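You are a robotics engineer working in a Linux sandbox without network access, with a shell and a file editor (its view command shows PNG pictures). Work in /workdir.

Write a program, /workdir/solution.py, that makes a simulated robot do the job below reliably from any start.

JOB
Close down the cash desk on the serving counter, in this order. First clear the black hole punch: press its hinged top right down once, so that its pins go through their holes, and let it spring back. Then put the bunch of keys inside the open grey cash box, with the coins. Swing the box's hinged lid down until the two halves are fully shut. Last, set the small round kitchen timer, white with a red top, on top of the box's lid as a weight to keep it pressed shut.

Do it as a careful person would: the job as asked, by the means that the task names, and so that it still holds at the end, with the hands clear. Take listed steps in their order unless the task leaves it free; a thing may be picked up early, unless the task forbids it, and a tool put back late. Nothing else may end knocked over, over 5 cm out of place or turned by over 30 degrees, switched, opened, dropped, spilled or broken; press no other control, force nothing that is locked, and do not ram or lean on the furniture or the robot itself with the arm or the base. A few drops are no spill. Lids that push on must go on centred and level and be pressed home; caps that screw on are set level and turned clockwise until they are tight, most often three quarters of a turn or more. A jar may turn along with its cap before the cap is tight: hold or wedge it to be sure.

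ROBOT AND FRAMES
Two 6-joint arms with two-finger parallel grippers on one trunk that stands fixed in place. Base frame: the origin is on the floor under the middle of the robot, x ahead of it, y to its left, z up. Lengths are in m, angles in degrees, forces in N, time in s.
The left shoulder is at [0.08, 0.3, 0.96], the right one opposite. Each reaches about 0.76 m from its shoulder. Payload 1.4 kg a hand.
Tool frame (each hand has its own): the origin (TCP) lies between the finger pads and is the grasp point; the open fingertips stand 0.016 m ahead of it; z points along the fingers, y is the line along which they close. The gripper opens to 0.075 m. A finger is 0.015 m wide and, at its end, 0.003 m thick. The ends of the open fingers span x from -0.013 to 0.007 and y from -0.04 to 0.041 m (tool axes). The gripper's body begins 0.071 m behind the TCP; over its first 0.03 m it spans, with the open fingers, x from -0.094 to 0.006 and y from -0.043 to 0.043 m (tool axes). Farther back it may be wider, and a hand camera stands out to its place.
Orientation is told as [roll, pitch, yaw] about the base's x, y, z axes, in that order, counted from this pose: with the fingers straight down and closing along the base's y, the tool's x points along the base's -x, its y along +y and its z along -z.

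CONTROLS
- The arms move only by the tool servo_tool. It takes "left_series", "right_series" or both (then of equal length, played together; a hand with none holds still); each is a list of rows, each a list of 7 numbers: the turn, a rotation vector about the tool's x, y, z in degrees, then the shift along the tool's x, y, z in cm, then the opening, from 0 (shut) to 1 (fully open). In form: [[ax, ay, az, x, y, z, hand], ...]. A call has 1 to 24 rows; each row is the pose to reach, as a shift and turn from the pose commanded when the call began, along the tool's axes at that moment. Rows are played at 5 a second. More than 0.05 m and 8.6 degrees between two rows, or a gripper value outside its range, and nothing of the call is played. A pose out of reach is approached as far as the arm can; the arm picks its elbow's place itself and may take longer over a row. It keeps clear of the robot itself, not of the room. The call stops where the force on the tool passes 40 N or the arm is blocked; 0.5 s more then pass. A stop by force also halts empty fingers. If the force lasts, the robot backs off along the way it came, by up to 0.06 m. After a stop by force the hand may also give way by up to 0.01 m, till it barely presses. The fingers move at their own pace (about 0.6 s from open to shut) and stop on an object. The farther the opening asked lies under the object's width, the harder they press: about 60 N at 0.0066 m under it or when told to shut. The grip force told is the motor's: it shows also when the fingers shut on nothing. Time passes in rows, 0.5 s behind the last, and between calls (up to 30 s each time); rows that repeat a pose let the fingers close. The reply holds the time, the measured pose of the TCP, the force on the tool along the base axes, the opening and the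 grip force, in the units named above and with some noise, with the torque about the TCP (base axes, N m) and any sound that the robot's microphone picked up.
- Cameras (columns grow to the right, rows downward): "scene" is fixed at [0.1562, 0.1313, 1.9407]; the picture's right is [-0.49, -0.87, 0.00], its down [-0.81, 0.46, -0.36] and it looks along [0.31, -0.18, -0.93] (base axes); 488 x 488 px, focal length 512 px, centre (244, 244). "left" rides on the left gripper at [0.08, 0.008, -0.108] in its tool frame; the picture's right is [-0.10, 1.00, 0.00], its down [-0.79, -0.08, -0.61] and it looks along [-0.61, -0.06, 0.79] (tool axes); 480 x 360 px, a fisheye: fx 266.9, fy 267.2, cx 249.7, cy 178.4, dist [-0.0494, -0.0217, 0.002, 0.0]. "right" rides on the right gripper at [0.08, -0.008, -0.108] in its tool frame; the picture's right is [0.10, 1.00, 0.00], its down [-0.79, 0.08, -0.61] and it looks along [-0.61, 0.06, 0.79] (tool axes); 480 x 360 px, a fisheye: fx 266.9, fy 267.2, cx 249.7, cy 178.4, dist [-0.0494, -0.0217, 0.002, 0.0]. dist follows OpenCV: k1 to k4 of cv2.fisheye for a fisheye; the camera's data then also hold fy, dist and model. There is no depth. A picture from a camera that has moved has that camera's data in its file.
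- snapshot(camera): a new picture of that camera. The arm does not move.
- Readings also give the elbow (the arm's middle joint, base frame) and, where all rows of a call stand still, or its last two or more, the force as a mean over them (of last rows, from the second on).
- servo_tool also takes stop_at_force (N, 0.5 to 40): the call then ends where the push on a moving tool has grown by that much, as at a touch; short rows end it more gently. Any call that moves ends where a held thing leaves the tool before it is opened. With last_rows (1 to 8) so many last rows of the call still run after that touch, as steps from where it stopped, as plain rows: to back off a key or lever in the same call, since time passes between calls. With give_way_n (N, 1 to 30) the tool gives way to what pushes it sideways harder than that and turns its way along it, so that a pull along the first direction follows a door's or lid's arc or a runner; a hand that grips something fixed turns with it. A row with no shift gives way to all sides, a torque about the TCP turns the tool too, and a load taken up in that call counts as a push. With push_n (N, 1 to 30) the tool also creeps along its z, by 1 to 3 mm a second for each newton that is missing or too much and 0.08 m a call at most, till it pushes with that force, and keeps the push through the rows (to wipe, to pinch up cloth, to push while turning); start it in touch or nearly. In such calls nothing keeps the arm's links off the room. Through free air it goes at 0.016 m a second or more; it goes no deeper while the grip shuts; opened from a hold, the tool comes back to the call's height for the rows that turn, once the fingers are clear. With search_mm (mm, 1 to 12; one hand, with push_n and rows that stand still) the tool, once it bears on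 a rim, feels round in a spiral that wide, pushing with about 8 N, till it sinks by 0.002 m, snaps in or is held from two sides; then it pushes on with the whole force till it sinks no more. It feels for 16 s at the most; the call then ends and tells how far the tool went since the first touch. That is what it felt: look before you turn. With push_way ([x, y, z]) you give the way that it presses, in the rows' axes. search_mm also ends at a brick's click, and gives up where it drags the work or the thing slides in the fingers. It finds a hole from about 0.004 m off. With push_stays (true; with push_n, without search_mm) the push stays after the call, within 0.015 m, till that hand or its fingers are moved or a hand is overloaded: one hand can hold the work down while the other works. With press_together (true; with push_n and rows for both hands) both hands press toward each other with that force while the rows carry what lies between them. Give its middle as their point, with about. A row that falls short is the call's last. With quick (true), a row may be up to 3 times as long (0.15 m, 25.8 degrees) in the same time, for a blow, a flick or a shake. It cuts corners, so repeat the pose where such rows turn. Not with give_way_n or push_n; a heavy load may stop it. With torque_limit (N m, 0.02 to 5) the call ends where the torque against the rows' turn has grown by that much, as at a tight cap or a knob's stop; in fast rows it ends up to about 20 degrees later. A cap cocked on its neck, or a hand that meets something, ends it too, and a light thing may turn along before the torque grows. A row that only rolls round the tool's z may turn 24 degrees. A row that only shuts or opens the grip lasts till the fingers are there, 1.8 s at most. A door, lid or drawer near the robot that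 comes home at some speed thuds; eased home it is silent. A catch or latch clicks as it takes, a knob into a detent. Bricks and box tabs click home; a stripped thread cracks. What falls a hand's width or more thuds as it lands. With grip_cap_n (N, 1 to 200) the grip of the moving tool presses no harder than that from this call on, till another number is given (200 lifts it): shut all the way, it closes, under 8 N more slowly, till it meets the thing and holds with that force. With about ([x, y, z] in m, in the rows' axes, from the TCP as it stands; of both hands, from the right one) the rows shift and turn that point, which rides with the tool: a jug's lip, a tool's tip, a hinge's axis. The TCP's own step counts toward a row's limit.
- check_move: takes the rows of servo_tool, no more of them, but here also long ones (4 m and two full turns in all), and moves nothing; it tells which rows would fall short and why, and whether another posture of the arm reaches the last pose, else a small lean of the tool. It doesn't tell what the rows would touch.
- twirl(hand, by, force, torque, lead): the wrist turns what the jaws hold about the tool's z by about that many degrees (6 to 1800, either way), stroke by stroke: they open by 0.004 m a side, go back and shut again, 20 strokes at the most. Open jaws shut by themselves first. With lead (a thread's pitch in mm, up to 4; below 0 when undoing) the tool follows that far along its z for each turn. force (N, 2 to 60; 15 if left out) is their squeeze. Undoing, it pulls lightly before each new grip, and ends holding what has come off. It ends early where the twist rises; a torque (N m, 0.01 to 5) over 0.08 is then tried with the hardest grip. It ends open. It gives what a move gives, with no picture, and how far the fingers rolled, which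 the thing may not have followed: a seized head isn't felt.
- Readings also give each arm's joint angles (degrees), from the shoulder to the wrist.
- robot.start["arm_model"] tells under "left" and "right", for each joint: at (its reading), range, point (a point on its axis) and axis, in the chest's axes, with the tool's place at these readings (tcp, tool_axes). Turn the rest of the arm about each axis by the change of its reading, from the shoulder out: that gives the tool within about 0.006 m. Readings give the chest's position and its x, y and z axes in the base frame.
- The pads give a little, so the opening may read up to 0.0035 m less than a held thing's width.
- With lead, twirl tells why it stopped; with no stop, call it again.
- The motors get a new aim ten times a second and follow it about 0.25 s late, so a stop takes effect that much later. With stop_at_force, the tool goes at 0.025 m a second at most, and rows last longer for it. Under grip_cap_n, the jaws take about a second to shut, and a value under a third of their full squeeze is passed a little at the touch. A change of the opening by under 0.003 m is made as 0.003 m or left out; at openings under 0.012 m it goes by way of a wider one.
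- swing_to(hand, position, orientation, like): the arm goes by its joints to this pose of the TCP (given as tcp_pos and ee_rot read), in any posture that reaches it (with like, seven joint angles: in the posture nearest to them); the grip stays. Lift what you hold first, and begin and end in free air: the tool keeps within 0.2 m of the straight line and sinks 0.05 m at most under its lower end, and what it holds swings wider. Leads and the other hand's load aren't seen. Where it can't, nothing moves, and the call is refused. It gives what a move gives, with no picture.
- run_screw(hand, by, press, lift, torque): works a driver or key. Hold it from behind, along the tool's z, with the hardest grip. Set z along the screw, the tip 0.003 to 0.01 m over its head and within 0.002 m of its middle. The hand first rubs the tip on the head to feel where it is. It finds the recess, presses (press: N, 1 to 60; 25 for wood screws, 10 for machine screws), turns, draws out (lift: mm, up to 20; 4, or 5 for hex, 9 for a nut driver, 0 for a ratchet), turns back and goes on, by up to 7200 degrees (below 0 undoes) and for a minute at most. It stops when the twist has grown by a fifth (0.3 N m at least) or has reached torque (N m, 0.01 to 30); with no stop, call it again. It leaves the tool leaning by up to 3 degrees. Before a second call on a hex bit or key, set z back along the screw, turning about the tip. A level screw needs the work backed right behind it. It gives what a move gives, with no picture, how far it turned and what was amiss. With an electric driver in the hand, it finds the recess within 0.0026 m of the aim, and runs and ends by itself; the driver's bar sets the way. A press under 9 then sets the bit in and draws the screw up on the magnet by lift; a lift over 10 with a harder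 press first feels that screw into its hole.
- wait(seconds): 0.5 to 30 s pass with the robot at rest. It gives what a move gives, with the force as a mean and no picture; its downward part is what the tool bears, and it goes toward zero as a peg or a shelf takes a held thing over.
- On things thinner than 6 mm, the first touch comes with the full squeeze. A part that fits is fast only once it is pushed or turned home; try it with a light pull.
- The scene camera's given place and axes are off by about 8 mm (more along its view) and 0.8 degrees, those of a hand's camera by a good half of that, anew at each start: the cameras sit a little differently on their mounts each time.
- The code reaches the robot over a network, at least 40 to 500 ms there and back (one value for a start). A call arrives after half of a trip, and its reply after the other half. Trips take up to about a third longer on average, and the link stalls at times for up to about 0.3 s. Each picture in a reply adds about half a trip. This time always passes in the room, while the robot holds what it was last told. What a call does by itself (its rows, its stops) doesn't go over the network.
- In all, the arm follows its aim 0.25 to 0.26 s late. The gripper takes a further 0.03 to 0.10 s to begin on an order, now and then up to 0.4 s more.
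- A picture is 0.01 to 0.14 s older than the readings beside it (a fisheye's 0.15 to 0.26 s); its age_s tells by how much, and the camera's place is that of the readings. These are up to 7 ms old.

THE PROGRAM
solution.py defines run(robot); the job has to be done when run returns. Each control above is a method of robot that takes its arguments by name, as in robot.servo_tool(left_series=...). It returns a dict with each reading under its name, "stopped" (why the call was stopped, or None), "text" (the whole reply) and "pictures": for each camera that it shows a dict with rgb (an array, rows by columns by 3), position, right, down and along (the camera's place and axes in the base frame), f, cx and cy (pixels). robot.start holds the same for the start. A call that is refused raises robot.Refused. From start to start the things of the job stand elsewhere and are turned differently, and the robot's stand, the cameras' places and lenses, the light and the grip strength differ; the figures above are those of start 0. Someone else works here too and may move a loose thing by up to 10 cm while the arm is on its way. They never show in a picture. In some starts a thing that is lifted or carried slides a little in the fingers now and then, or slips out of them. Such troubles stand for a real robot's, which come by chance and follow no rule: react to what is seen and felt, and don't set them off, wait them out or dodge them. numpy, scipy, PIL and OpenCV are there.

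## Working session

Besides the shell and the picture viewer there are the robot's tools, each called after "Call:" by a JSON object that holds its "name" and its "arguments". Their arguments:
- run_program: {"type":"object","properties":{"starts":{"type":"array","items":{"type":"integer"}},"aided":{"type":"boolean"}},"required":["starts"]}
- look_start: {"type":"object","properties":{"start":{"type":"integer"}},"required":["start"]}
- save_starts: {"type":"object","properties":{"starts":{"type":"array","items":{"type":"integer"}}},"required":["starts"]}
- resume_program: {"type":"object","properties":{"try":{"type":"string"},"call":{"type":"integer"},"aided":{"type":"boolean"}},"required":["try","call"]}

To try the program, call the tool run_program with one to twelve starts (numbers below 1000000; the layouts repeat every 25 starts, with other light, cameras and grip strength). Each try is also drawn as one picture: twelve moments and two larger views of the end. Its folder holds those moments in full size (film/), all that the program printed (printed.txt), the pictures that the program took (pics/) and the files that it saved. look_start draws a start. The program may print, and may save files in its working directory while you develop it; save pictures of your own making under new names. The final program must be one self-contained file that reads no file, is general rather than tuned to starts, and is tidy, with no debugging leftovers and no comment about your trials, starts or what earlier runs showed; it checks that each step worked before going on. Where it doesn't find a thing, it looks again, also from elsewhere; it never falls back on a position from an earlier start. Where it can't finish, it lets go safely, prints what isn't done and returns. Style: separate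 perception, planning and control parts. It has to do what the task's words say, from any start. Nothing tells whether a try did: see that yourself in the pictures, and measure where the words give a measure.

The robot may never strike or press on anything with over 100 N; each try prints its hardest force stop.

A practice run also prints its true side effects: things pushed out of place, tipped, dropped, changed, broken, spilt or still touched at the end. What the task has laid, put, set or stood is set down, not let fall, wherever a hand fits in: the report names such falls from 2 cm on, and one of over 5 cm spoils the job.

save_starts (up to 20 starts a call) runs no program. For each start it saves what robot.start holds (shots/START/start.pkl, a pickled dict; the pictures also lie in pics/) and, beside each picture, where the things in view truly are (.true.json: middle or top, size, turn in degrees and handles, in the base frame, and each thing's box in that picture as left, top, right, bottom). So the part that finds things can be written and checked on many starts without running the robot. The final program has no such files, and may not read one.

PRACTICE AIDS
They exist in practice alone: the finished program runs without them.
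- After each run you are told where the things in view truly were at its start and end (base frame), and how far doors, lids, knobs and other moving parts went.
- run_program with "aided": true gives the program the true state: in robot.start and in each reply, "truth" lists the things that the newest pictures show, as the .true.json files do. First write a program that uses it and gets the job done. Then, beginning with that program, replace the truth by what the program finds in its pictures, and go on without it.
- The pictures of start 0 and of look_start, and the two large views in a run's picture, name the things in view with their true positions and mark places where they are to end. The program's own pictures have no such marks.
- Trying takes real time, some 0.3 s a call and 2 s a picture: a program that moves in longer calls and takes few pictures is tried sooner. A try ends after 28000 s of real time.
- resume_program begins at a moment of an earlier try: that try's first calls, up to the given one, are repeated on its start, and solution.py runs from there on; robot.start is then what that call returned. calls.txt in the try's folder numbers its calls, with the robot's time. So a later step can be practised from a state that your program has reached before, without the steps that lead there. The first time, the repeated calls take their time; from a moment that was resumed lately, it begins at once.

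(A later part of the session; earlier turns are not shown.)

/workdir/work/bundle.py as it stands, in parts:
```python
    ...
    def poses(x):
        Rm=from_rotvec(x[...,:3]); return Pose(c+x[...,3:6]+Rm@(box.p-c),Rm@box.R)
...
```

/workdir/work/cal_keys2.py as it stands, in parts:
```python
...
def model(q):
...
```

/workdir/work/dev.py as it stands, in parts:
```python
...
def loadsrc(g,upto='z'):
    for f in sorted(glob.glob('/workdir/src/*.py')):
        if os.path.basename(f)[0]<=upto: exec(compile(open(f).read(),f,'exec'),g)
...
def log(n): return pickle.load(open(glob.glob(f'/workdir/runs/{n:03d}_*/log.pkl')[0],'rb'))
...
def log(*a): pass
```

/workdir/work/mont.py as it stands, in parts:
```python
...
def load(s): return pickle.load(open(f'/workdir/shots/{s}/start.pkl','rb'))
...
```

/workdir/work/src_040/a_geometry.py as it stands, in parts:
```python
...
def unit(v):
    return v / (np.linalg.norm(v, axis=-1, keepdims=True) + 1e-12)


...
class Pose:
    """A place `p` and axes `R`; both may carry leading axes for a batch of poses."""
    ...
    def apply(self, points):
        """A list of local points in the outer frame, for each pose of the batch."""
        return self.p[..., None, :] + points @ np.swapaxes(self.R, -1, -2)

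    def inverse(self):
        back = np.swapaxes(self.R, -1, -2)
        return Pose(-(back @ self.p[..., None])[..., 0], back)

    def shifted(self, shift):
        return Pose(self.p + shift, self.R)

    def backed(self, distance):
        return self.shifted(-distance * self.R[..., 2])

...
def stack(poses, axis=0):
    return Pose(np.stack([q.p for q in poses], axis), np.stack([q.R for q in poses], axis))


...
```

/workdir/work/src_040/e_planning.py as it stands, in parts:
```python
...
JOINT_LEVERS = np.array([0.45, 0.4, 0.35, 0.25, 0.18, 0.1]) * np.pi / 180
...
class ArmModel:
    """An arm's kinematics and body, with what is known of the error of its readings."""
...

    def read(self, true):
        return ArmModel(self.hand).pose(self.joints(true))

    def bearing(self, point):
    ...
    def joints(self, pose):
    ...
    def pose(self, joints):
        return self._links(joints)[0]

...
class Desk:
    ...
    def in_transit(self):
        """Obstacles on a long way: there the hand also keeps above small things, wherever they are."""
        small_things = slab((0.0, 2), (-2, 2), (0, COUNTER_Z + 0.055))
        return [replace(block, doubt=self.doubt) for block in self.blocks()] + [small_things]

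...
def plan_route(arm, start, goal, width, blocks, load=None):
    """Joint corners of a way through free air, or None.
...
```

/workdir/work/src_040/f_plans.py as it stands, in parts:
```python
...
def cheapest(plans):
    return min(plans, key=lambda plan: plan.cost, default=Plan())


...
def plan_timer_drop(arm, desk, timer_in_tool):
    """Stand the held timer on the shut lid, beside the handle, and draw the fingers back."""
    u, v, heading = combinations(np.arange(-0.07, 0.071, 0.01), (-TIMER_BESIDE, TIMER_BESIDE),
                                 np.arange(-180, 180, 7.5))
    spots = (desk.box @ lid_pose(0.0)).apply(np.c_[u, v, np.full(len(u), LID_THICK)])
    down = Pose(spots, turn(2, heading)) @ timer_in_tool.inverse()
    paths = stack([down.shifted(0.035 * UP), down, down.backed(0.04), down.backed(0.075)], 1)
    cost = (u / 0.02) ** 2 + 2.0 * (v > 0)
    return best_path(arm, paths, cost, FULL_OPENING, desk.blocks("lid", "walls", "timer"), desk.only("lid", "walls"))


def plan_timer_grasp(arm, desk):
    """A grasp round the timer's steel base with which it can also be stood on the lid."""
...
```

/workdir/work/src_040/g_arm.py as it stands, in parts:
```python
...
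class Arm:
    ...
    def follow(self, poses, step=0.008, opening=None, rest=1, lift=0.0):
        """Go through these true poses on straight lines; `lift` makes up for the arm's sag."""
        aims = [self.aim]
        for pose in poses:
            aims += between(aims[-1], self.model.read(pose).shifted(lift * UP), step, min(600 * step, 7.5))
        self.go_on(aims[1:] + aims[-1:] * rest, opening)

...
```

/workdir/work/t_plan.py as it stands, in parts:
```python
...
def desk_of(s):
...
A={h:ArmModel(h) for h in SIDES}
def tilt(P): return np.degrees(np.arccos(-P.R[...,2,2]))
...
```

Call:
{"name": "resume_program", "arguments": {"try": "040_start521", "call": 147, "aided": true}}

```text
start 521: the program ran to its end; ended at 303 s after 15 calls; force stops 0; side effects: kitchen timer is still touched; kitchen timer/top is still touched; picture: runs/042_start521/film.png
truly, at the start (base frame, m): hole punch lever middle [0.56, 0.26, 0.938], turned to -0.0 degrees (shut 0.0, open 16.0); bunch of keys middle [0.502, -0.221, 0.883], turned -58.0 degrees; cash box top [0.568, -0.035, 0.884], turned 8.0 degrees; cash box lid middle [0.549, 0.094, 1.014], turned to 105.0 degrees (shut 0.0, open 105.0); kitchen timer middle [0.543, 0.127, 0.897], turned -57.0 degrees; hole punch middle [0.57, 0.26, 0.899], turned -90.0 degrees; dial middle [0.543, 0.127, 0.928], turned to 0.0 degrees (shut 0.0, open 355.0); coin middle [0.5, -0.076, 0.885], turned 113.0 degrees; coin middle [0.549, -0.065, 0.885], turned 72.0 degrees; coin middle [0.489, -0.027, 0.885], turned -48.0 degrees; card reader cancel key middle [0.69, -0.411, 0.905], slid to -0.0 (shut 0.0, open 0.002); cash box middle [0.568, -0.035, 0.906], turned 8.0 degrees; coin middle [0.538, -0.016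, 0.885], turned -88.0 degrees; coin middle [0.598, -0.054, 0.885], turned 32.0 degrees; guest pager middle [0.72, 0.35, 0.89], turned -90.0 degrees; card reader enter key middle [0.685, -0.443, 0.905], slid to -0.0 (shut 0.0, open 0.002)
truly, at the end (base frame, m): hole punch lever middle [0.56, 0.26, 0.938], turned to -0.0 degrees (shut 0.0, open 16.0); cash box lid middle [0.568, -0.037, 0.956], turned to -0.0 degrees (shut 0.0, open 105.0); kitchen timer middle [0.528, 0.025, 0.998], turned -94.0 degrees; dial middle [0.53, 0.024, 1.028], turned to 0.1 degrees (shut 0.0, open 355.0); coin middle [0.538, -0.013, 0.885], turned -88.0 degrees; cash box middle [0.568, -0.035, 0.906], turned 8.0 degrees; coin middle [0.587, -0.005, 0.885], turned -128.0 degrees; hole punch middle [0.57, 0.26, 0.899], turned -90.0 degrees; guest pager middle [0.72, 0.21, 0.89], turned -90.0 degrees; coffee machine switch middle [0.775, -0.158, 0.898], turned to -7.0 degrees (shut -7.0, open 7.0); coffee jug middle [0.832, -0.1, 0.986], turned 180.0 degrees; pager three key middle [0.892, 0.147, 1.014], slid to -0.0 (shut 0.0, open 0.004); pager six key middle [0.892, 0.147, 0.988], slid to -0.0 (shut 0.0, open 0.004); pager nine key middle [0.892, 0.147, 0.962], slid to -0.0 (shut 0.0, open 0.004); pager call key middle [0.892, 0.147, 0.936], slid to -0.0 (shut 0.0, open 0.004); pager two key middle [0.892, 0.175, 1.014], slid to -0.0 (shut 0.0, open 0.004)
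truly, parts that move: hole punch lever turns from 0 (shut) to 16 (open) degrees: -0 at the start, -0 to -0 on the way, -0 at the end; cash box lid turns from 0 (shut) to 105 (open) degrees: 105 at the start, -0 to 105 on the way, -0 at the end; dial turns from 0 (shut) to 355 (open) degrees: 0 at the start, 0 to 0.1 on the way, 0.1 at the end; card reader cancel key slides from 0 (shut) to 2 (open) mm: -0 at the start, -0 to -0 on the way, -0 at the end; card reader enter key slides from 0 (shut) to 2 (open) mm: -0 at the start, -0 to -0 on the way, -0 at the end; coffee machine switch turns from -7 (shut) to 7 (open) degrees: -7 at the start, -7 to -7 on the way, -7 at the end; pager three key slides from 0 (shut) to 4 (open) mm: -0 at the start, -0 to -0 on the way, -0 at the end; coffee machine lid turns from 0 (shut) to 100 (open) degrees: -0 at the start, -0 to -0 on the way, -0 at the end
clock: 298.1
left_tcp_pos: [0.5554, 0.0133, 1.0024]
left_ee_rot: [-5.7, -41.0, -52.0]
left_contact_force: [7.0, -3.9, -1.5]
left_wrist_torque: [0.11, 0.21, 0.06]
left_width: 0.0608
left_grip_force: 25.7
left_joint angles: [25.1, 57.7, 0.0, 19.0, 67.8, 67.4, -21.7]
left_elbow: [0.2801, 0.197, 1.101]
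right_tcp_pos: [0.2214, -0.4086, 1.0281]
right_ee_rot: [0.9, -11.4, -16.8]
right_contact_force: [1.4, 0.1, 0.9]
right_wrist_torque: [0.05, -0.06, 0.0]
right_width: 0.075
right_grip_force: 0.1
right_joint angles: [-33.8, -16.2, 0.0, 106.5, 79.1, 85.8, -16.7]
right_elbow: [0.0149, -0.27, 1.2141]
left joints allow a turn about the tool's z of: [90.0, 0.0]
chest position: [0.0, 0.0001, 0.9599]
chest axes: [[1.0, 0.0, -0.0001], [0.0, 1.0, 0.0], [0.0001, 0.0, 1.0]]
0 [0.2498 0.0127 2.3038] [[0.554, 0.013, 1.062]] ['stopped', 'text', 'taken']
1 [0.4894 0.1277 1.0311] [[0.553, 0.013, 1.074]] 
2 [0.4901 0.1273 1.0378] [[0.554, 0.013, 1.081]] 
3 [0.2498 0.0127 2.3038] [[0.552, 0.014, 1.072]] 
4 [0.491  0.127  1.0371] [[0.55, 0.015, 1.063]] 
5 [0.4911 0.1269 1.0371] [[0.548, 0.016, 1.054]] 
6 [0.2498 0.0127 2.3038] [[0.545, 0.017, 1.045]] 
7 [0.4916 0.1267 1.0376] [[0.542, 0.018, 1.036]] 
8 [0.4917 0.1266 1.0376] [[0.539, 0.02, 1.027]] 
9 [0.2498 0.0127 2.3038] [[0.537, 0.021, 1.019]] 
10 [0.4919 0.1263 1.0375] [[0.533, 0.022, 1.009]] 
11 [0.492  0.1264 1.0366] [[0.529, 0.025, 0.999]] 
12 [0.2498 0.0127 2.3038] [[0.528, 0.025, 0.998]] 
13 [0.4918 0.1265 1.0358] [[0.529, 0.025, 0.998]] 
clock: 302.6
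left_tcp_pos: [0.5577, 0.0123, 1.0115]
left_ee_rot: [-4.7, -42.5, -52.7]
left_contact_force: [5.4, -2.4, -1.2]
left_mean force: [5.69, -2.34, -0.69]
left_wrist_torque: [0.05, 0.16, 0.06]
left_width: 0.0608
left_grip_force: 25.7
left_joint angles: [25.2, 56.7, 0.0, 19.4, 66.7, 67.4, -21.7]
left_elbow: [0.2779, 0.198, 1.105]
right_tcp_pos: [0.2214, -0.4086, 1.0281]
right_ee_rot: [0.9, -11.4, -16.8]
right_contact_force: [0.9, 0.5, -0.4]
right_mean force: [0.32, -0.14, 0.09]
right_wrist_torque: [0.01, -0.02, 0.01]
right_width: 0.075
right_grip_force: 0.1
right_joint angles: [-33.8, -16.2, 0.0, 106.5, 79.1, 85.8, -16.7]
right_elbow: [0.0149, -0.27, 1.2141]
chest position: [0.0, 0.0001, 0.9599]
chest axes: [[1.0, 0.0, 0.0], [0.0, 1.0, 0.0], [0.0, 0.0, 1.0]]
```

```bash
cd /workdir && cat > solution.py <<'E'
import numpy as np
from scipy.spatial.transform import Rotation
np.set_printoptions(precision=1, suppress=True, linewidth=200)
FD = np.diag([-1., 1, -1])
def run(robot):
    r = robot.start
    R = Rotation.from_euler("xyz", r["left_ee_rot"], degrees=True).as_matrix() @ FD
    def truth():
        s = robot.snapshot(camera="left")
        return np.array([x["centre"] for x in s["truth"] if x["name"] == "kitchen timer"][0])
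    def report(tag, r):
        t = truth(); p = np.array(r["left_tcp_pos"])
        print(tag, r["clock"], "read", 1000 * p, "true-read", 1000 * (t - p), np.array(r["left_joint angles"]), r["stopped"], "reach" in r["text"])
    def move(d, tag):
        s = R.T @ np.array(d) * 100
        r = robot.servo_tool(left_series=[[0, 0, 0, *(s * k), 0] for k in (0.5, 1, 1)])
        report(tag, r)
        report("      ", robot.wait(seconds=3))
    out = np.array([np.cos(0.44), -np.sin(0.44), 0])
    move([0, 0, 0.01] - 0.012 * out, "up")
    for i in range(8): move(-0.008 * out + [0, 0, 0.002], "back")
    for i in range(17): move(0.005 * out, "out ")
E
```

```text
(no output)
```

Call:
{"name": "resume_program", "arguments": {"try": "040_start521", "call": 147, "aided": true}}

```text
start 521: the program ran to its end; ended at 437 s after 104 calls; force stops 0; side effects: kitchen timer is still touched; kitchen timer/top is still touched; picture: runs/043_start521/film.png
truly, at the start (base frame, m): hole punch lever middle [0.56, 0.26, 0.938], turned to -0.0 degrees (shut 0.0, open 16.0); bunch of keys middle [0.502, -0.221, 0.883], turned -58.0 degrees; cash box top [0.568, -0.035, 0.884], turned 8.0 degrees; cash box lid middle [0.549, 0.094, 1.014], turned to 105.0 degrees (shut 0.0, open 105.0); kitchen timer middle [0.543, 0.127, 0.897], turned -57.0 degrees; hole punch middle [0.57, 0.26, 0.899], turned -90.0 degrees; dial middle [0.543, 0.127, 0.928], turned to 0.0 degrees (shut 0.0, open 355.0); coin middle [0.5, -0.076, 0.885], turned 113.0 degrees; coin middle [0.549, -0.065, 0.885], turned 72.0 degrees; coin middle [0.489, -0.027, 0.885], turned -48.0 degrees; card reader cancel key middle [0.69, -0.411, 0.905], slid to -0.0 (shut 0.0, open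 0.002); cash box middle [0.568, -0.035, 0.906], turned 8.0 degrees; coin middle [0.538, -0.016, 0.885], turned -88.0 degrees; coin middle [0.598, -0.054, 0.885], turned 32.0 degrees; guest pager middle [0.72, 0.35, 0.89], turned -90.0 degrees; card reader enter key middle [0.685, -0.443, 0.905], slid to -0.0 (shut 0.0, open 0.002)
truly, at the end (base frame, m): hole punch lever middle [0.56, 0.26, 0.938], turned to -0.0 degrees (shut 0.0, open 16.0); cash box lid middle [0.568, -0.037, 0.956], turned to -0.0 degrees (shut 0.0, open 105.0); kitchen timer middle [0.536, 0.022, 1.054], turned -95.0 degrees; dial middle [0.535, 0.024, 1.084], turned to 0.4 degrees (shut 0.0, open 355.0); cash box middle [0.568, -0.035, 0.906], turned 8.0 degrees; hole punch middle [0.57, 0.26, 0.899], turned -90.0 degrees; guest pager middle [0.72, 0.21, 0.89], turned -90.0 degrees; coffee jug middle [0.832, -0.1, 0.986], turned 180.0 degrees; coffee machine switch middle [0.775, -0.158, 0.898], turned to -7.0 degrees (shut -7.0, open 7.0); pager three key middle [0.892, 0.147, 1.014], slid to -0.0 (shut 0.0, open 0.004); pager six key middle [0.892, 0.147, 0.988], slid to -0.0 (shut 0.0, open 0.004); coffee machine lid middle [0.898, -0.099, 1.186], turned to -0.0 degrees (shut 0.0, open 100.0); pager two key middle [0.892, 0.175, 1.014], slid to -0.0 (shut 0.0, open 0.004); pager nine key middle [0.892, 0.147, 0.962], slid to -0.0 (shut 0.0, open 0.004); pager five key middle [0.892, 0.175, 0.988], slid to -0.0 (shut 0.0, open 0.004); coffee machine middle [0.892, -0.1, 1.027], turned -90.0 degrees
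truly, parts that move: hole punch lever turns from 0 (shut) to 16 (open) degrees: -0 at the start, -0 to -0 on the way, -0 at the end; cash box lid turns from 0 (shut) to 105 (open) degrees: 105 at the start, -0 to 105 on the way, -0 at the end; dial turns from 0 (shut) to 355 (open) degrees: 0 at the start, 0 to 0.4 on the way, 0.4 at the end; card reader cancel key slides from 0 (shut) to 2 (open) mm: -0 at the start, -0 to -0 on the way, -0 at the end; card reader enter key slides from 0 (shut) to 2 (open) mm: -0 at the start, -0 to -0 on the way, -0 at the end; coffee machine switch turns from -7 (shut) to 7 (open) degrees: -7 at the start, -7 to -7 on the way, -7 at the end; pager three key slides from 0 (shut) to 4 (open) mm: -0 at the start, -0 to -0 on the way, -0 at the end; coffee machine lid turns from 0 (shut) to 100 (open) degrees: -0 at the start, -0 to -0 on the way, -0 at the end
alse
out  385.7 read [ 523.3   25.8 1050.2] true-read [-18.3  11.2  -5.2] [ 25.4  38.    0.   45.2  57.3  67.3 -22. ] None False
       389.6 read [ 523.4   25.9 1050.3] true-read [-18.4  11.1  -5.3] [ 25.4  38.    0.   45.2  57.3  67.3 -22. ] None False
out  391.1 read [ 526.8   24.4 1051.4] true-read [-18.8  10.6  -5.4] [ 25.4  39.8   0.   41.9  58.8  67.3 -22. ] None False
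       394.9 read [ 526.9   24.4 1051.4] true-read [-18.9  10.6  -5.4] [ 25.4  39.8   0.   41.9  58.8  67.3 -22. ] None False
out  396.4 read [ 532.2   22.  1052.8] true-read [-20.2  11.   -5.8] [ 25.4  42.6   0.   36.7  61.1  67.3 -22. ] None False
       400.3 read [ 532.4   21.8 1052.7] true-read [-20.4  11.2  -6.7] [ 25.4  42.7   0.   36.4  61.3  67.3 -22. ] None False
out  401.8 read [ 536.3   20.4 1053.5] true-read [-22.3  11.6  -8.5] [ 25.3  45.5   0.   31.1  63.9  67.3 -22. ] None False
       405.7 read [ 536.5   19.9 1053.5] true-read [-22.5  12.1  -8.5] [ 25.4  46.2   0.   29.8  64.6  67.3 -22. ] None False
out  407.2 read [ 541.    17.2 1033.8] true-read [-16.    9.8  18.2] [ 25.4  53.8   0.   18.9  70.7  67.3 -21.9] None False
       411.1 read [ 541.9   16.9 1038.1] true-read [-31.9  17.1 -16.1] [ 25.4  53.2   0.   19.4  70.   67.3 -21.9] None False
out  412.4 read [ 542.1   17.1 1038.1] true-read [-32.1  16.9 -16.1] [ 25.4  53.3   0.   19.3  70.   67.3 -21.9] None True
       416.2 read [ 542.1   17.1 1038.2] true-read [-32.1  16.9 -16.2] [ 25.4  53.2   0.   19.4  70.   67.3 -21.9] None False
out  417.6 read [ 542.7   16.4 1040.7] true-read [-31.7  17.6 -15.7] [ 25.4  52.9   0.   19.6  69.6  67.3 -21.9] None True
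       421.5 read [ 542.8   16.3 1041.1] true-read [-31.8  17.7 -16.1] [ 25.4  52.9   0.   19.5  69.6  67.3 -21.9] None False
out  422.8 read [ 545.6   15.7 1052.6] true-read [-28.6  15.3 -18.6] [ 25.4  52.2   0.   19.   68.7  67.3 -21.9] None True
       426.7 read [ 545.4   15.3 1053.7] true-read [-18.4  10.7  -5.7] [ 25.4  52.8   0.   17.6  69.4  67.3 -21.9] None False
out  428.0 read [ 545.6   15.3 1050.9] true-read [-17.6  10.7  -4.9] [ 25.4  53.    0.   17.6  69.5  67.4 -21.9] None True
       431.9 read [ 545.7   15.3 1051.1] true-read [-17.7  10.7  -4.1] [ 25.4  53.1   0.   17.5  69.5  67.4 -21.9] None False
out  433.1 read [ 548.1   13.8 1058.2] true-read [-17.1  10.2 -27.2] [ 25.4  52.7   0.   17.1  68.7  67.4 -21.9] None True
       437.0 read [ 546.9   14.6 1052.5] true-read [-10.9   7.4   1.5] [ 25.4  53.5   0.   16.6  69.6  67.4 -21.9] None False
```

```bash
cd /workdir && cp work/keep_040_final.py solution.py; cat runs/043_start521/printed.txt | cut -c1-150 | head -24
```

```text
up 299.9 read [ 547.2   16.5 1035.5] true-read [-26.2  15.5   2.5] [ 25.2  46.2   0.   34.6  59.3  67.3 -22. ] None False
       303.7 read [ 546.5   16.7 1038.7] true-read [-21.5  13.3  -7.7] [ 25.2  46.2   0.   34.   59.8  67.3 -22. ] None False
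back 305.2 read [ 538.7   20.1 1023.3] true-read [-17.7  11.9  -3.3] [ 25.2  43.5   0.   41.5  56.9  67.3 -22. ] None False
       309.1 read [ 540.3   19.3 1027.9] true-read [-19.3  11.7  -5.9] [ 25.2  43.5   0.   40.8  57.   67.3 -22. ] None False
back 310.6 read [ 533.7   22.  1025.3] true-read [-17.7  11.   -5.3] [ 25.3  41.1   0.   45.3  55.3  67.2 -22. ] None False
       314.5 read [ 533.6   21.9 1025.6] true-read [-17.6  11.1  -5.6] [ 25.3  41.1   0.   45.3  55.3  67.3 -22. ] None False
back 315.9 read [ 526.2   25.5 1030.5] true-read [-17.2  10.5  -4.5] [ 25.3  38.3   0.   48.9  54.4  67.2 -22. ] None False
       319.8 read [ 526.1   25.5 1030.6] true-read [-17.1  10.5  -4.6] [ 25.3  38.3   0.   48.9  54.4  67.2 -22. ] None False
back 321.3 read [ 517.6   29.8 1030.5] true-read [-16.6  10.2  -4.5] [ 25.3  35.5   0.   53.5  53.   67.2 -22. ] None False
       325.2 read [ 517.6   29.8 1030.5] true-read [-16.6  10.2  -4.5] [ 25.3  35.5   0.   53.5  53.   67.2 -22. ] None False
back 326.7 read [ 509.8   33.4 1032.7] true-read [-15.8   9.6  -4.7] [ 25.3  33.    0.   57.   51.9  67.2 -22. ] None False
       330.6 read [ 509.7   33.4 1032.7] true-read [-15.7   9.6  -4.7] [ 25.3  32.9   0.   57.   51.9  67.2 -22. ] None False
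back 332.1 read [ 503.4   36.3 1034.9] true-read [-16.4   9.7  -3.9] [ 25.3  30.8   0.   59.9  51.1  67.2 -22. ] None False
       335.9 read [ 503.3   36.3 1034.9] true-read [-16.3   9.7  -3.9] [ 25.3  30.8   0.   59.9  51.1  67.2 -22. ] None False
back 337.4 read [ 495.5   40.1 1036.1] true-read [-16.5   9.9  -4.1] [ 25.3  28.5   0.   63.1  50.3  67.2 -22.1] None False
       341.3 read [ 495.4   40.1 1036.1] true-read [-16.4   9.9  -4.1] [ 25.3  28.5   0.   63.1  50.3  67.2 -22.1] None False
back 342.8 read [ 487.9   43.7 1038.3] true-read [-15.9   9.3  -3.3] [ 25.3  26.3   0.   66.   49.6  67.2 -22.1] None False
       346.6 read [ 487.8   43.6 1038.2] true-read [-15.8   9.4  -3.2] [ 25.3  26.3   0.   66.   49.6  67.2 -22.1] None False
out  348.1 read [ 490.5   42.7 1043.9] true-read [-16.5   9.3  -3.9] [ 25.3  26.5   0.   64.7  49.9  67.2 -22.1] None False
       352.0 read [ 490.6   42.7 1044. ] true-read [-16.6   9.3  -4. ] [ 25.3  26.5   0.   64.6  49.9  67.2 -22.1] None False
out  353.5 read [ 496.1   39.8 1047.6] true-read [-16.1   9.2  -3.6] [ 25.3  27.8   0.   62.1  50.5  67.2 -22.1] None False
       357.3 read [ 496.2   39.7 1047.7] true-read [-16.2   9.3  -3.7] [ 25.3  27.8   0.   62.1  50.5  67.2 -22.1] None False
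out  358.8 read [ 500.5   37.4 1046.9] true-read [-16.5   9.6  -3.9] [ 25.3  29.3   0.   60.   51.2  67.2 -22.1] None False
       362.7 read [ 500.6   37.3 1047. ] true-read [-16.6   9.7  -4. ] [ 25.3  29.3   0.   60.   51.2  67.2 -22.1] None False
```

```bash
cd /workdir && ls -d runs/03[0-7]* runs/02[4-9]* | sed 's/_start.*//' | uniq -c | tr '\n' ' '; echo; python3 - <<'E'
import pickle,glob,re,numpy as np
for D in sorted(glob.glob('runs/0[23]*')):
    try: M=pickle.load(open(D+'/moves.pkl','rb')); L=open(D+'/log.txt').read()
    except Exception: continue
    if D<'runs/022': continue
    steps=[(int(a),b) for a,b in re.findall(r'\[(\d+)\]\s+STEP (\w+)',L)]
    out={}
    for m in M:
        s=[b for a,b in steps if a<m['n']]
        s=s[-1] if s else '?'
        out[s]=min(out.get(s,999),m['joints'][3])
    tr=re.findall(r'TROUBLE (.*)',L)
    print(D[5:], ' '.join(f"{k[:5]} {v:.0f}" for k,v in out.items()), [t[-22:] for t in tr])
E
cat work/t_plan.py
```

```text
     10 runs/024      12 runs/025      12 runs/026       1 runs/027       3 runs/028      12 runs/029      12 runs/030      12 runs/031       2 runs/037 
022_start125 get_r 63 clear 55 stow_ 36 swing 41 weigh 63 []
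022_start129 get_r 39 clear 54 stow_ 34 swing 45 weigh 39 []
022_start138 get_r 58 clear 55 stow_ 37 swing 39 weigh 38 ['not got the right hold']
022_start141 get_r 38 clear 55 stow_ 38 swing 45 weigh 34 []
022_start143 get_r 38 clear 56 stow_ 40 swing 46 weigh 24 []
022_start145 get_r 46 clear 60 stow_ 57 ['s now the measured one', 'the keys have moved', 'not got the right hold', 'not got the right hold', 'not got the right hold', 'not got the right hold']
022_start147 get_r 44 clear 46 stow_ 45 swing 40 weigh 37 ['as not gone right down']
023_start145 get_r 46 clear 62 stow_ 56 []
023_start147 get_r 44 clear 49 stow_ 42 []
023_start152 get_r 48 clear 47 stow_ 41 []
023_start159 get_r 35 clear 50 stow_ 46 []
023_start164 get_r 56 clear 54 stow_ 38 []
023_start169 get_r 70 clear 54 stow_ 32 []
023_start171 get_r 31 clear 45 stow_ 40 []
023_start174 get_r 41 clear 43 stow_ 55 []
024_start151 get_r 50 clear 65 stow_ 33 swing 52 weigh 67 []
024_start153 get_r 38 clear 50 stow_ 28 swing 68 weigh 36 ['s now the measured one']
024_start155 get_r 30 clear 56 stow_ 32 swing 49 weigh 52 []
024_start156 get_r 46 clear 47 stow_ 38 swing 59 weigh 20 []
024_start157 get_r 48 clear 45 stow_ 42 swing 54 weigh 22 []
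024_start158 get_r 36 clear 56 stow_ 30 swing 109 weigh 30 []
024_start160 get_r 48 clear 64 stow_ 36 swing 109 weigh 35 []
024_start161 get_r 35 clear 46 stow_ 33 swing 86 weigh 26 []
024_start165 get_r 40 clear 47 stow_ 50 swing 41 weigh 19 []
024_start170 get_r 40 clear 56 stow_ 45 swing 48 weigh 31 ['as slid in the fingers']
027_start213 get_r 38 clear 61 stow_ 70 ['not got the right hold', 'not got the right hold', 'not got the right hold', 'not got the right hold', 'not got the right hold', 'not got the right hold']
037_start239 get_r 54 clear 54 stow_ 28 swing 59 weigh 32 ['he box cannot be found', 'the keys have moved', 's now the measured one']
037_start248 get_r 44 clear 54 stow_ 34 swing 53 weigh 33 ['d the box where it was']
from dev import *; loadsrc(globals(),'f')
np.set_printoptions(precision=0,suppress=True,linewidth=200)
def desk_of(s):
    T=true(s)
    for h in ('left','right'):
        f=f'/workdir/shots/{s}/pics/000_{h}.true.json'
        T={**things(json.load(open(f))['things']),**T}
    for k in (s+25,s-25):
        if 0<=k<40: T={**true(k),**T}
    P=lambda n,y=0: standing(*T[n]['centre'][:2],.88,T[n]['yaw']+y) if n in T else None
    d=Desk(P('cash box'),LID_OPEN,P('hole punch',90),P('kitchen timer'),P('bunch of keys')); d.extend(); return d
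A={h:ArmModel(h) for h in SIDES}
def tilt(P): return np.degrees(np.arccos(-P.R[...,2,2]))
if __name__=='__main__':
  for s in map(int,sys.argv[2:]):
    d=desk_of(s); t=time.time(); o=f'{s:2d} yaw {d.box.yaw:4.0f}'
    if 'p' in sys.argv[1]:
        p=cheapest(plan_punch_press(a,d) for a in A.values()); o+=f' | punch {p.hand[0]} {p.cost:.1f} t{tilt(p.poses[2]):.0f}'
    if 'k' in sys.argv[1] and d.keys is not None:
        p=plan_key_grasp(A['right'],d); g=p.poses[2]; k=g.inverse()@d.keys
        q=plan_key_drop(A['right'],d,k)
        o+=f' | keys {p.cost:.1f} t{tilt(g):.0f} tw{(k.inverse().yaw+90)%180-90:.0f} ln{np.degrees(g.R[2,1]):.0f} drop {q.cost:.1f} t{tilt(q.poses[2]):.0f} {1000*d.box.inverse().at(q.poses[2].p)[:2]}'
    if 't' in sys.argv[1] and d.timer is not None:
        d.lid=0
        for p in [cheapest(plan_timer_grasp(a,d) for a in A.values())]:
            a=A.get(p.hand)
            if np.isfinite(p.cost):
                q=plan_timer_drop(a,d,p.poses[2].inverse()@d.timer)
                o+=f' | timer {a.hand[0]} {p.cost:.1f} t{tilt(p.poses[2]):.0f} h{1000*(p.poses[2].p[2]-.88):.0f} {1000*d.box.inverse().at(q.poses[1].p)[:2]}'
        d.lid=105
    if 'l' in sys.argv[1]:
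        p=cheapest(plan_lid_swing(a,d) for a in A.values()); q=A[p.hand].joints(p.poses)
        o+=f' | lid {p.hand[0]} {p.cost:.1f} n{len(q)} {q[1,3:]} {q[-3,3:]}'
        d.lid=0; p=cheapest(plan_lid_press(a,d) for a in A.values()); o+=f' press {p.hand[0]} {p.cost:.1f} t{tilt(p.poses[2]):.0f}'; d.lid=105
    print(o,f'{time.time()-t:.0f}s',flush=True)
```

```bash
cd /workdir/work && cat > t_elbow.py <<'E'
from t_plan import *
for s in map(int,sys.argv[1:]):
    d=desk_of(s); t=time.time()
    if d.timer is None: print(s,'no timer'); continue
    d.lid=0
    p=cheapest(plan_timer_grasp(a,d) for a in A.values()); a=A[p.hand]
    q=plan_timer_drop(a,d,p.poses[2].inverse()@d.timer)
    held=p.poses[2].inverse()@d.timer
    w=plan_route(a,p.poses[3],q.poses[0],0.061,replace(d,timer=None).in_transit(),held.apply(TIMER.points[::3]))
    spot=d.box.inverse().at((q.poses[1]@held).p)[:2]
    print(f'{s:2d} {p.hand[0]} cost {p.cost:4.1f} drop {q.cost:4.1f} tilt {tilt(p.poses[2]):.0f} h {1000*(p.poses[2].p[2]-.88):.0f} spot {1000*spot} elbow grasp {a.joints(p.poses)[2:,2]} drop {a.joints(q.poses)[:2,2]} route {None if w is None else w[:,2]} joints {a.joints(q.poses[1])} {time.time()-t:.0f}s',flush=True)
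E
export OMP_NUM_THREADS=1; (python3 t_elbow.py $(seq 0 12) > e1.txt &  python3 t_elbow.py $(seq 13 24) > e2.txt; wait); cat e1.txt e2.txt
cd /workdir; python3 - <<'E'
import pickle,re,numpy as np,sys
sys.path.insert(0,'work'); from dev import *; loadsrc(globals(),'f')
np.set_printoptions(precision=0,suppress=True,linewidth=200)
for D in ['runs/024_start165','runs/024_start156']:
    M=pickle.load(open(D+'/moves.pkl','rb')); L=open(D+'/log.txt').read()
    n=int(re.findall(r'\[(\d+)\]\s+STEP weight',L)[0])
    print(D)
    for m in M:
        if m['n']>n and m['width']<0.07:
            a=ArmModel(m['hand']); aim=Pose(*m['aims'][-1]); q=np.delete(m['joints'],2)
            print(m['n'], 'aim',a.joints(aim),'read-aim',q-a.joints(aim),'model-read',a.joints(Pose(*m['read']))-q,'lag',1000*(m['read'][0]-aim.p))
E
```

```text
 0 l cost  3.5 drop  0.0 tilt 48 h 25 spot [  0. -43.] elbow grasp [116. 112.] drop [62. 72.] route [112.  98.  95.  62.] joints [-47.  31.  72.  37.  28.  29.] 3s
 1 r cost  0.7 drop  0.2 tilt 30 h 25 spot [ -0. -43.] elbow grasp [73. 67.] drop [69. 79.] route [67. 67. 65. 69.] joints [ 33.  21.  79.  62. -24. -50.] 3s
 2 l cost  5.6 drop  2.9 tilt 50 h 35 spot [10. 43.] elbow grasp [95. 91.] drop [38. 53.] route [91. 68. 52. 38.] joints [-46.  43.  53.  37.  18.  16.] 2s
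 3 r cost  0.9 drop  0.1 tilt 40 h 25 spot [  0. -43.] elbow grasp [54. 46.] drop [56. 67.] route [46. 49. 52. 56.] joints [ 9. 31. 67. 59. 34. 52.] 2s
 4 r cost  1.0 drop  0.0 tilt 38 h 25 spot [  0. -43.] elbow grasp [54. 46.] drop [70. 79.] route [46. 47. 60. 70.] joints [ 23.  23.  79.  45. -19. -27.] 2s
 5 r cost  1.9 drop  0.4 tilt 45 h 30 spot [  0. -43.] elbow grasp [69. 63.] drop [58. 68.] route [63. 59. 59. 58.] joints [11. 30. 68. 56. 39. 53.] 3s
 6 l cost  7.2 drop  4.6 tilt 50 h 35 spot [-20.  43.] elbow grasp [67. 62.] drop [37. 52.] route [62. 55. 51. 37.] joints [-34.  44.  52.  35.  -7.  -6.] 2s
 7 l cost  7.3 drop  3.1 tilt 52 h 35 spot [-20.  43.] elbow grasp [72. 67.] drop [38. 52.] route [67. 56. 52. 38.] joints [-35.  45.  52.  32. -10.  -8.] 2s
 8 r cost  1.3 drop  0.0 tilt 48 h 30 spot [  0. -43.] elbow grasp [49. 41.] drop [41. 55.] route [41. 38. 37. 41.] joints [19. 40. 55. 54. 38. 45.] 3s
 9 l cost  6.0 drop  2.0 tilt 48 h 25 spot [-0. 43.] elbow grasp [89. 85.] drop [46. 58.] route [85. 82. 61. 46.] joints [-36.  40.  58.  34.   0.   0.] 2s
10 l cost  0.9 drop  0.1 tilt 35 h 25 spot [  0. -43.] elbow grasp [104. 100.] drop [43. 57.] route [100.  87.  78.  43.] joints [-38.  37.  57.  55. -17. -25.] 3s
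11 r cost  3.0 drop  0.1 tilt 50 h 35 spot [  0. -43.] elbow grasp [46. 38.] drop [43. 56.] route [38. 40. 42. 43.] joints [ 25.  41.  56.  39. -25. -23.] 3s
12 r cost  0.6 drop  0.0 tilt 35 h 25 spot [  0. -43.] elbow grasp [78. 72.] drop [39. 54.] route [72. 60. 54. 39.] joints [ 16.  38.  54.  61. -23. -38.] 3s
13 r cost  0.9 drop  0.0 tilt 35 h 25 spot [ -0. -43.] elbow grasp [52. 44.] drop [81. 90.] route [44. 57. 67. 81.] joints [ 26.  15.  90.  43. -13. -20.] 3s
14 r cost  1.1 drop  0.0 tilt 38 h 25 spot [  0. -43.] elbow grasp [62. 56.] drop [39. 54.] route [56. 48. 40. 39.] joints [ 23.  40.  54.  50.  -8. -11.] 3s
15 r cost  0.8 drop  0.0 tilt 40 h 25 spot [ -0. -43.] elbow grasp [93. 88.] drop [42. 55.] route [88. 77. 66. 42.] joints [ 15.  40.  55.  46.  -9. -11.] 3s
16 l cost  7.1 drop  0.3 tilt 50 h 25 spot [-10. -43.] elbow grasp [93. 89.] drop [41. 54.] route [89. 77. 63. 41.] joints [-46.  43.  54.  37.  23.  21.] 2s
17 r cost  1.7 drop  0.5 tilt 48 h 30 spot [-10. -43.] elbow grasp [67. 61.] drop [49. 61.] route [61. 52. 49. 49.] joints [ 6. 36. 61. 60. 43. 58.] 2s
18 r cost  1.6 drop  0.3 tilt 48 h 30 spot [ -0. -43.] elbow grasp [51. 43.] drop [50. 62.] route [43. 40. 44. 50.] joints [ 25.  35.  62.  60. -43. -58.] 2s
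19 r cost  1.3 drop  0.0 tilt 48 h 30 spot [ -0. -43.] elbow grasp [47. 39.] drop [56. 67.] route [39. 42. 47. 56.] joints [15. 32. 67. 57. 42. 57.] 2s
20 r cost  1.7 drop  0.3 tilt 35 h 30 spot [ -0. -43.] elbow grasp [67. 60.] drop [74. 83.] route [60. 62. 70. 74.] joints [ 31.  18.  83.  59. -29. -53.] 3s
21 l cost  3.7 drop  2.5 tilt 48 h 30 spot [ 0. 43.] elbow grasp [100.  96.] drop [39. 53.] route [96. 86. 62. 39.] joints [-26.  42.  53.  41. -22. -21.] 3s
22 r cost  0.8 drop  0.0 tilt 40 h 25 spot [  0. -43.] elbow grasp [49. 41.] drop [63. 73.] route [41. 44. 55. 63.] joints [ 28.  28.  73.  43. -19. -25.] 3s
23 r cost  1.8 drop  0.4 tilt 48 h 30 spot [ -0. -43.] elbow grasp [58. 52.] drop [55. 66.] route [52. 46. 45. 55.] joints [ 26.  33.  66.  53. -40. -50.] 3s
24 r cost  1.8 drop  0.6 tilt 48 h 30 spot [-10. -43.] elbow grasp [82. 77.] drop [45. 57.] route [77. 61. 50. 45.] joints [ 23.  39.  57.  51. -36. -43.] 3s
runs/024_start165
145 aim [39. 30. 93. 17.  3.  6.] read-aim [  0.  -0.  -0.   1.  83. -11.] model-read [ -0.  -0.   1.  -0. -83.  11.] lag [-4. -1.  0.]
146 aim [39. 30. 93. 17.  3.  6.] read-aim [  0.  -0.  -0.   1.  83. -11.] model-read [ -0.  -0.   1.  -0. -83.  11.] lag [-4. -1.  0.]
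148 aim [39. 28. 89. 22.  3.  5.] read-aim [  0.   1.   1.   1.  83. -11.] model-read [ -0.  -0.   1.  -0. -83.  11.] lag [ -8.  -5. -18.]
149 aim [39. 27. 87. 23.  3.  5.] read-aim [  0.   2.   1.   1.  83. -10.] model-read [  0.  -0.   1.  -0. -83.  10.] lag [ -8.  -5. -22.]
150 aim [39. 26. 87. 23.  3.  5.] read-aim [  0.   2.   0.   2.  84. -10.] model-read [ -0.  -0.   0.  -0. -83.  10.] lag [ -8.  -5. -21.]
152 aim [37. 27. 69. 38. -7.  6.] read-aim [  0.   1.   0.   1. 104. -13.] model-read [  -0.   -0.    1.   -0. -103.   13.] lag [ -6.  -1. -15.]
153 aim [ 26.  38.  48.  51. -14. -13.] read-aim [  0.   0.   0.   1. 117.  27.] model-read [   0.   -0.    1.   -1. -116.  -26.] lag [-7.  1. -8.]
154 aim [ 15.  51.  24.  66. -15. -16.] read-aim [  0.   4.  -6.   6. 120.  32.] model-read [   0.   -2.    5.   -3. -120.  -32.] lag [ -8.   1. -19.]
158 aim [ 15.  43.  47.  49. -16. -17.] read-aim [  0.  -2.  -0.  -2. 121.  33.] model-read [   0.   -1.    1.   -1. -121.  -33.] lag [ 4.  5. 24.]
159 aim [ 15.  48.  39.  56. -16. -17.] read-aim [  0.   0.  -1.   1. 121.  33.] model-read [   0.   -1.    1.   -1. -121.  -33.] lag [-4.  1. -0.]
160 aim [ 15.  44.  47.  50. -15. -16.] read-aim [  0.   0.  -0.   0. 121.  33.] model-read [   0.   -1.    1.   -1. -121.  -33.] lag [-2.  1. -3.]
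161 aim [ 15.  43.  49.  49. -15. -17.] read-aim [  0.   1.  -1.   1. 121.  33.] model-read [   0.   -1.    1.   -1. -121.  -33.] lag [-1.  1. -6.]
162 aim [ 15.  43.  49.  49. -15. -16.] read-aim [  0.   2.  -2.   1. 121.  33.] model-read [   0.   -1.    1.   -1. -121.  -33.] lag [-0.  1. -8.]
163 aim [ 15.  42.  51.  47. -15. -17.] read-aim [ -0.   1.  -2.   1. 121.  33.] model-read [   0.   -0.    1.   -0. -121.  -33.] lag [ 0.  1. -3.]
164 aim [ 15.  42.  53.  46. -15. -17.] read-aim [ -0.   1.  -2.   1. 121.  33.] model-read [   0.   -1.    1.   -0. -121.  -33.] lag [1. 0. 1.]
165 aim [ 15.  42.  55.  44. -15. -17.] read-aim [  0.   1.  -2.   1. 121.  33.] model-read [   0.   -0.    1.   -0. -121.  -33.] lag [2. 1. 6.]
166 aim [ 15.  41.  57.  43. -16. -17.] read-aim [ -0.   0.  -2.   0. 121.  33.] model-read [   0.   -0.    1.   -0. -121.  -33.] lag [ 4.  1. 11.]
runs/024_start156
127 aim [-23.  47.  64.  18.   1.   2.] read-aim [47. -0. -1.  0. 90.  0.] model-read [-47.  -0.   1.  -0. -90.   0.] lag [0. 0. 5.]
128 aim [-23.  47.  64.  18.   1.   2.] read-aim [47. -0. -1.  0. 90.  0.] model-read [-47.  -0.   1.  -0. -90.   0.] lag [0. 0. 5.]
130 aim [-23.  47.  60.  23.   1.   2.] read-aim [47.  0.  1.  1. 90.  0.] model-read [-47.  -0.   1.  -1. -90.   0.] lag [ -7.   3. -13.]
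131 aim [-23.  47.  57.  25.   0.   2.] read-aim [47.  1.  0.  2. 90.  0.] model-read [-47.  -0.   1.  -1. -90.   0.] lag [ -8.   3. -17.]
132 aim [-23.  46.  58.  23.   0.   2.] read-aim [46.  1. -1.  3. 90. -0.] model-read [-46.  -0.   1.  -1. -90.   0.] lag [ -8.   4. -18.]
134 aim [-23.  47.  37.  43.  -0.   5.] read-aim [46.  1. -2.  3. 90. -0.] model-read [-46.  -1.   2.  -1. -90.   0.] lag [ -4.   2. -13.]
135 aim [-28.  49.  28.  55.  -9.  -8.] read-aim [56.  2. -4.  3. 90.  0.] model-read [-56.  -2.   3.  -2. -90.  -0.] lag [-2.  5. -9.]
136 aim [-34.  52.  23.  55.  -9.  -6.] read-aim [67.  2. -3.  3. 90. -0.] model-read [-67.  -2.   4.  -2. -90.  -0.] lag [-4.  5. -9.]
139 aim [-34.  44.  44.  39.  -9.  -5.] read-aim [68.  2. -2.  3. 90. -0.] model-read [-68.  -1.   1.  -1. -90.  -0.] lag [ -2.   6. -22.]
140 aim [-34.  42.  48.  36.  -9.  -5.] read-aim [68.  2. -1.  3. 91. -0.] model-read [-68.  -0.   1.  -1. -90.   0.] lag [ -1.   7. -24.]
141 aim [-34.  42.  48.  36.  -9.  -5.] read-aim [68.  2. -0.  2. 90. -0.] model-read [-68.  -1.   1.  -1. -90.  -0.] lag [ -1.   7. -25.]
142 aim [-34.  42.  50.  34.  -9.  -5.] read-aim [68.  2. -0.  2. 90. -0.] model-read [-68.  -0.   1.  -1. -90.   0.] lag [ -1.   6. -24.]
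143 aim [-34.  42.  52.  33.  -9.  -5.] read-aim [68.  2. -1.  2. 90. -0.] model-read [-68.  -1.   1.  -1. -90.   0.] lag [ -2.   6. -24.]
144 aim [-34.  41.  53.  32. -10.  -5.] read-aim [68.  2. -1.  2. 91. -0.] model-read [-68.  -0.   1.  -0. -90.   0.] lag [ -2.   5. -19.]
145 aim [-34.  41.  55.  30. -10.  -5.] read-aim [68.  1. -1.  2. 91. -0.] model-read [-68.  -0.   1.  -0. -90.   0.] lag [ -1.   4. -13.]
146 aim [-34.  41.  57.  29. -10.  -5.] read-aim [68.  1. -1.  2. 91. -0.] model-read [-68.  -0.   1.  -1. -90.   0.] lag [ 0.  3. -9.]
147 aim [-34.  40.  58.  27. -10.  -6.] read-aim [68.  1. -2.  1. 90. -0.] model-read [-68.  -0.   1.  -0. -90.   0.] lag [ 2.  2. -4.]
148 aim [-34.  40.  60.  26. -10.  -6.] read-aim [68.  1. -2.  1. 90.  0.] model-read [-68.  -0.   1.  -0. -90.  -0.] lag [2. 1. 1.]
149 aim [-34.  39.  62.  25. -10.  -6.] read-aim [68.  1. -2.  1. 90.  0.] model-read [-68.  -0.   1.  -0. -90.  -0.] lag [ 3. -0.  5.]
150 aim [-34.  39.  64.  23. -10.  -6.] read-aim [68.  0. -2.  0. 90.  0.] model-read [-68.  -0.   1.  -0. -90.  -0.] lag [ 5. -2. 10.]
```

```bash
cd /workdir && cat work/ed.py && python3 - <<'E'
def sub(f,a,b):
    s=open(f).read(); assert s.count(a)==1,(f,a,s.count(a)); open(f,'w').write(s.replace(a,b))
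sub('src/e_planning.py','''    def read(self, true):
        return ArmModel(self.hand).pose(self.joints(true))
''','''    def read(self, true, lift=0.0):
        """The reading of a true pose, raised by `lift` from the shoulder so that the elbow keeps its bend."""
        return ArmModel(self.hand).pose(self.joints(true) + lift / JOINT_LEVERS[1] * np.array([0, -1, 0, 1, 0, 0]))
''')
sub('src/g_arm.py','self.model.read(pose).shifted(lift * UP)','self.model.read(pose, lift)')
sub('src/f_plans.py','''    """Stand the held timer on the shut lid, beside the handle, and draw the fingers back."""
''','''    """Stand the held timer on the shut lid, beside the handle, and draw the fingers back.

    It comes in from the shoulder's side: at full stretch the arm's readings cannot be trusted.
    """
''')
sub('src/f_plans.py','''    paths = stack([down.shifted(0.035 * UP), down, down.backed(0.04), down.backed(0.075)], 1)
''','''    above = down.shifted(0.035 * UP + 0.012 * unit((arm.base - desk.box.p) * [1, 1, 0]))
    paths = stack([above, down, down.backed(0.04), down.backed(0.075)], 1)
''')
E
grep -n "\.read(" src/*.py; cd work; export OMP_NUM_THREADS=1; (python3 t_elbow.py $(seq 0 12) > e1.txt &  python3 t_elbow.py $(seq 13 24) > e2.txt; wait); cat e1.txt e2.txt | cut -c1-125
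```

```text
def sub(f,a,b,n=1):
    s=open(f).read(); assert s.count(a)>=1,(f,a); open(f,'w').write(s.replace(a,b) if n==0 else s.replace(a,b,n))
def cut(f,a,b,new):
    s=open(f).read(); i=s.index(a); j=s.index(b,i) if b else len(s); open(f,'w').write(s[:i]+new+s[j:])
src/g_arm.py:85:            aims += between(aims[-1], self.model.read(pose, lift), step, min(600 * step, 7.5))
 0 l cost  3.4 drop  0.5 tilt 32 h 30 spot [-10. -43.] elbow grasp [88. 82.] drop [40. 48.] route [82. 70. 66. 40.] joints [-
 1 l cost  0.6 drop  0.0 tilt 35 h 25 spot [ -0. -43.] elbow grasp [117. 112.] drop [42. 49.] route [112.  90.  70.  42.] joi
 2 l cost  4.7 drop  3.3 tilt 48 h 30 spot [10. 43.] elbow grasp [91. 86.] drop [37. 44.] route [86. 81. 74. 37.] joints [-47
 3 r cost  0.9 drop  0.1 tilt 40 h 25 spot [  0. -43.] elbow grasp [54. 46.] drop [61. 67.] route [46. 52. 57. 61.] joints [ 
 4 r cost  1.0 drop  0.0 tilt 38 h 25 spot [  0. -43.] elbow grasp [54. 46.] drop [74. 79.] route [46. 48. 59. 74.] joints [ 
 5 r cost  1.9 drop  0.4 tilt 45 h 30 spot [  0. -43.] elbow grasp [69. 63.] drop [63. 68.] route [63. 60. 63. 63.] joints [1
 6 l cost  5.9 drop  3.6 tilt 50 h 30 spot [-20.  43.] elbow grasp [68. 63.] drop [40. 46.] route [63. 51. 37. 40.] joints [-
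 7 l cost  5.7 drop  3.1 tilt 50 h 30 spot [-20.  43.] elbow grasp [66. 61.] drop [38. 44.] route [61. 55. 48. 38.] joints [-
 8 r cost  1.3 drop  0.0 tilt 48 h 30 spot [  0. -43.] elbow grasp [49. 41.] drop [49. 55.] route [41. 40. 45. 49.] joints [1
 9 l cost  5.7 drop  2.0 tilt 45 h 30 spot [-0. 43.] elbow grasp [86. 81.] drop [44. 50.] route [81. 73. 67. 44.] joints [-35
10 l cost  0.8 drop  0.0 tilt 35 h 25 spot [  0. -43.] elbow grasp [104. 100.] drop [46. 53.] route [100.  80.  68.  46.] joi
11 r cost  2.8 drop  0.5 tilt 50 h 30 spot [-10. -43.] elbow grasp [47. 40.] drop [38. 45.] route [40. 35. 35. 38.] joints [ 
12 r cost  0.6 drop  0.0 tilt 35 h 25 spot [  0. -43.] elbow grasp [78. 72.] drop [47. 54.] route [72. 64. 57. 47.] joints [ 
13 r cost  0.9 drop  0.0 tilt 35 h 25 spot [ -0. -43.] elbow grasp [52. 44.] drop [85. 90.] route [44. 51. 65. 85.] joints [ 
14 r cost  1.0 drop  0.0 tilt 35 h 25 spot [  0. -43.] elbow grasp [57. 49.] drop [39. 47.] route [49. 46. 42. 39.] joints [ 
15 r cost  0.7 drop  0.0 tilt 38 h 25 spot [ -0. -43.] elbow grasp [89. 84.] drop [41. 48.] route [84. 71. 62. 41.] joints [ 
16 l cost  6.9 drop  0.1 tilt 50 h 25 spot [  0. -43.] elbow grasp [93. 89.] drop [45. 50.] route [89. 69. 59. 45.] joints [-
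17 r cost  1.7 drop  0.5 tilt 48 h 30 spot [-10. -43.] elbow grasp [67. 61.] drop [55. 61.] route [61. 52. 55. 55.] joints [ 
18 r cost  1.6 drop  0.3 tilt 48 h 30 spot [ -0. -43.] elbow grasp [51. 43.] drop [56. 62.] route [43. 42. 54. 56.] joints [ 
19 r cost  1.3 drop  0.0 tilt 48 h 30 spot [ -0. -43.] elbow grasp [47. 39.] drop [62. 67.] route [39. 43. 45. 62.] joints [1
20 r cost  1.7 drop  0.3 tilt 35 h 30 spot [ -0. -43.] elbow grasp [67. 60.] drop [77. 83.] route [60. 66. 66. 77.] joints [ 
21 l cost  3.4 drop  2.1 tilt 48 h 30 spot [ 0. 43.] elbow grasp [100.  96.] drop [39. 46.] route [96. 83. 65. 39.] joints [-
22 r cost  0.8 drop  0.0 tilt 40 h 25 spot [  0. -43.] elbow grasp [49. 41.] drop [68. 73.] route [41. 43. 51. 68.] joints [ 
23 r cost  1.8 drop  0.4 tilt 48 h 30 spot [ -0. -43.] elbow grasp [58. 52.] drop [61. 66.] route [52. 48. 52. 61.] joints [ 
24 r cost  1.5 drop  0.3 tilt 45 h 30 spot [  0. -43.] elbow grasp [78. 73.] drop [39. 46.] route [73. 55. 45. 39.] joints [ 
```

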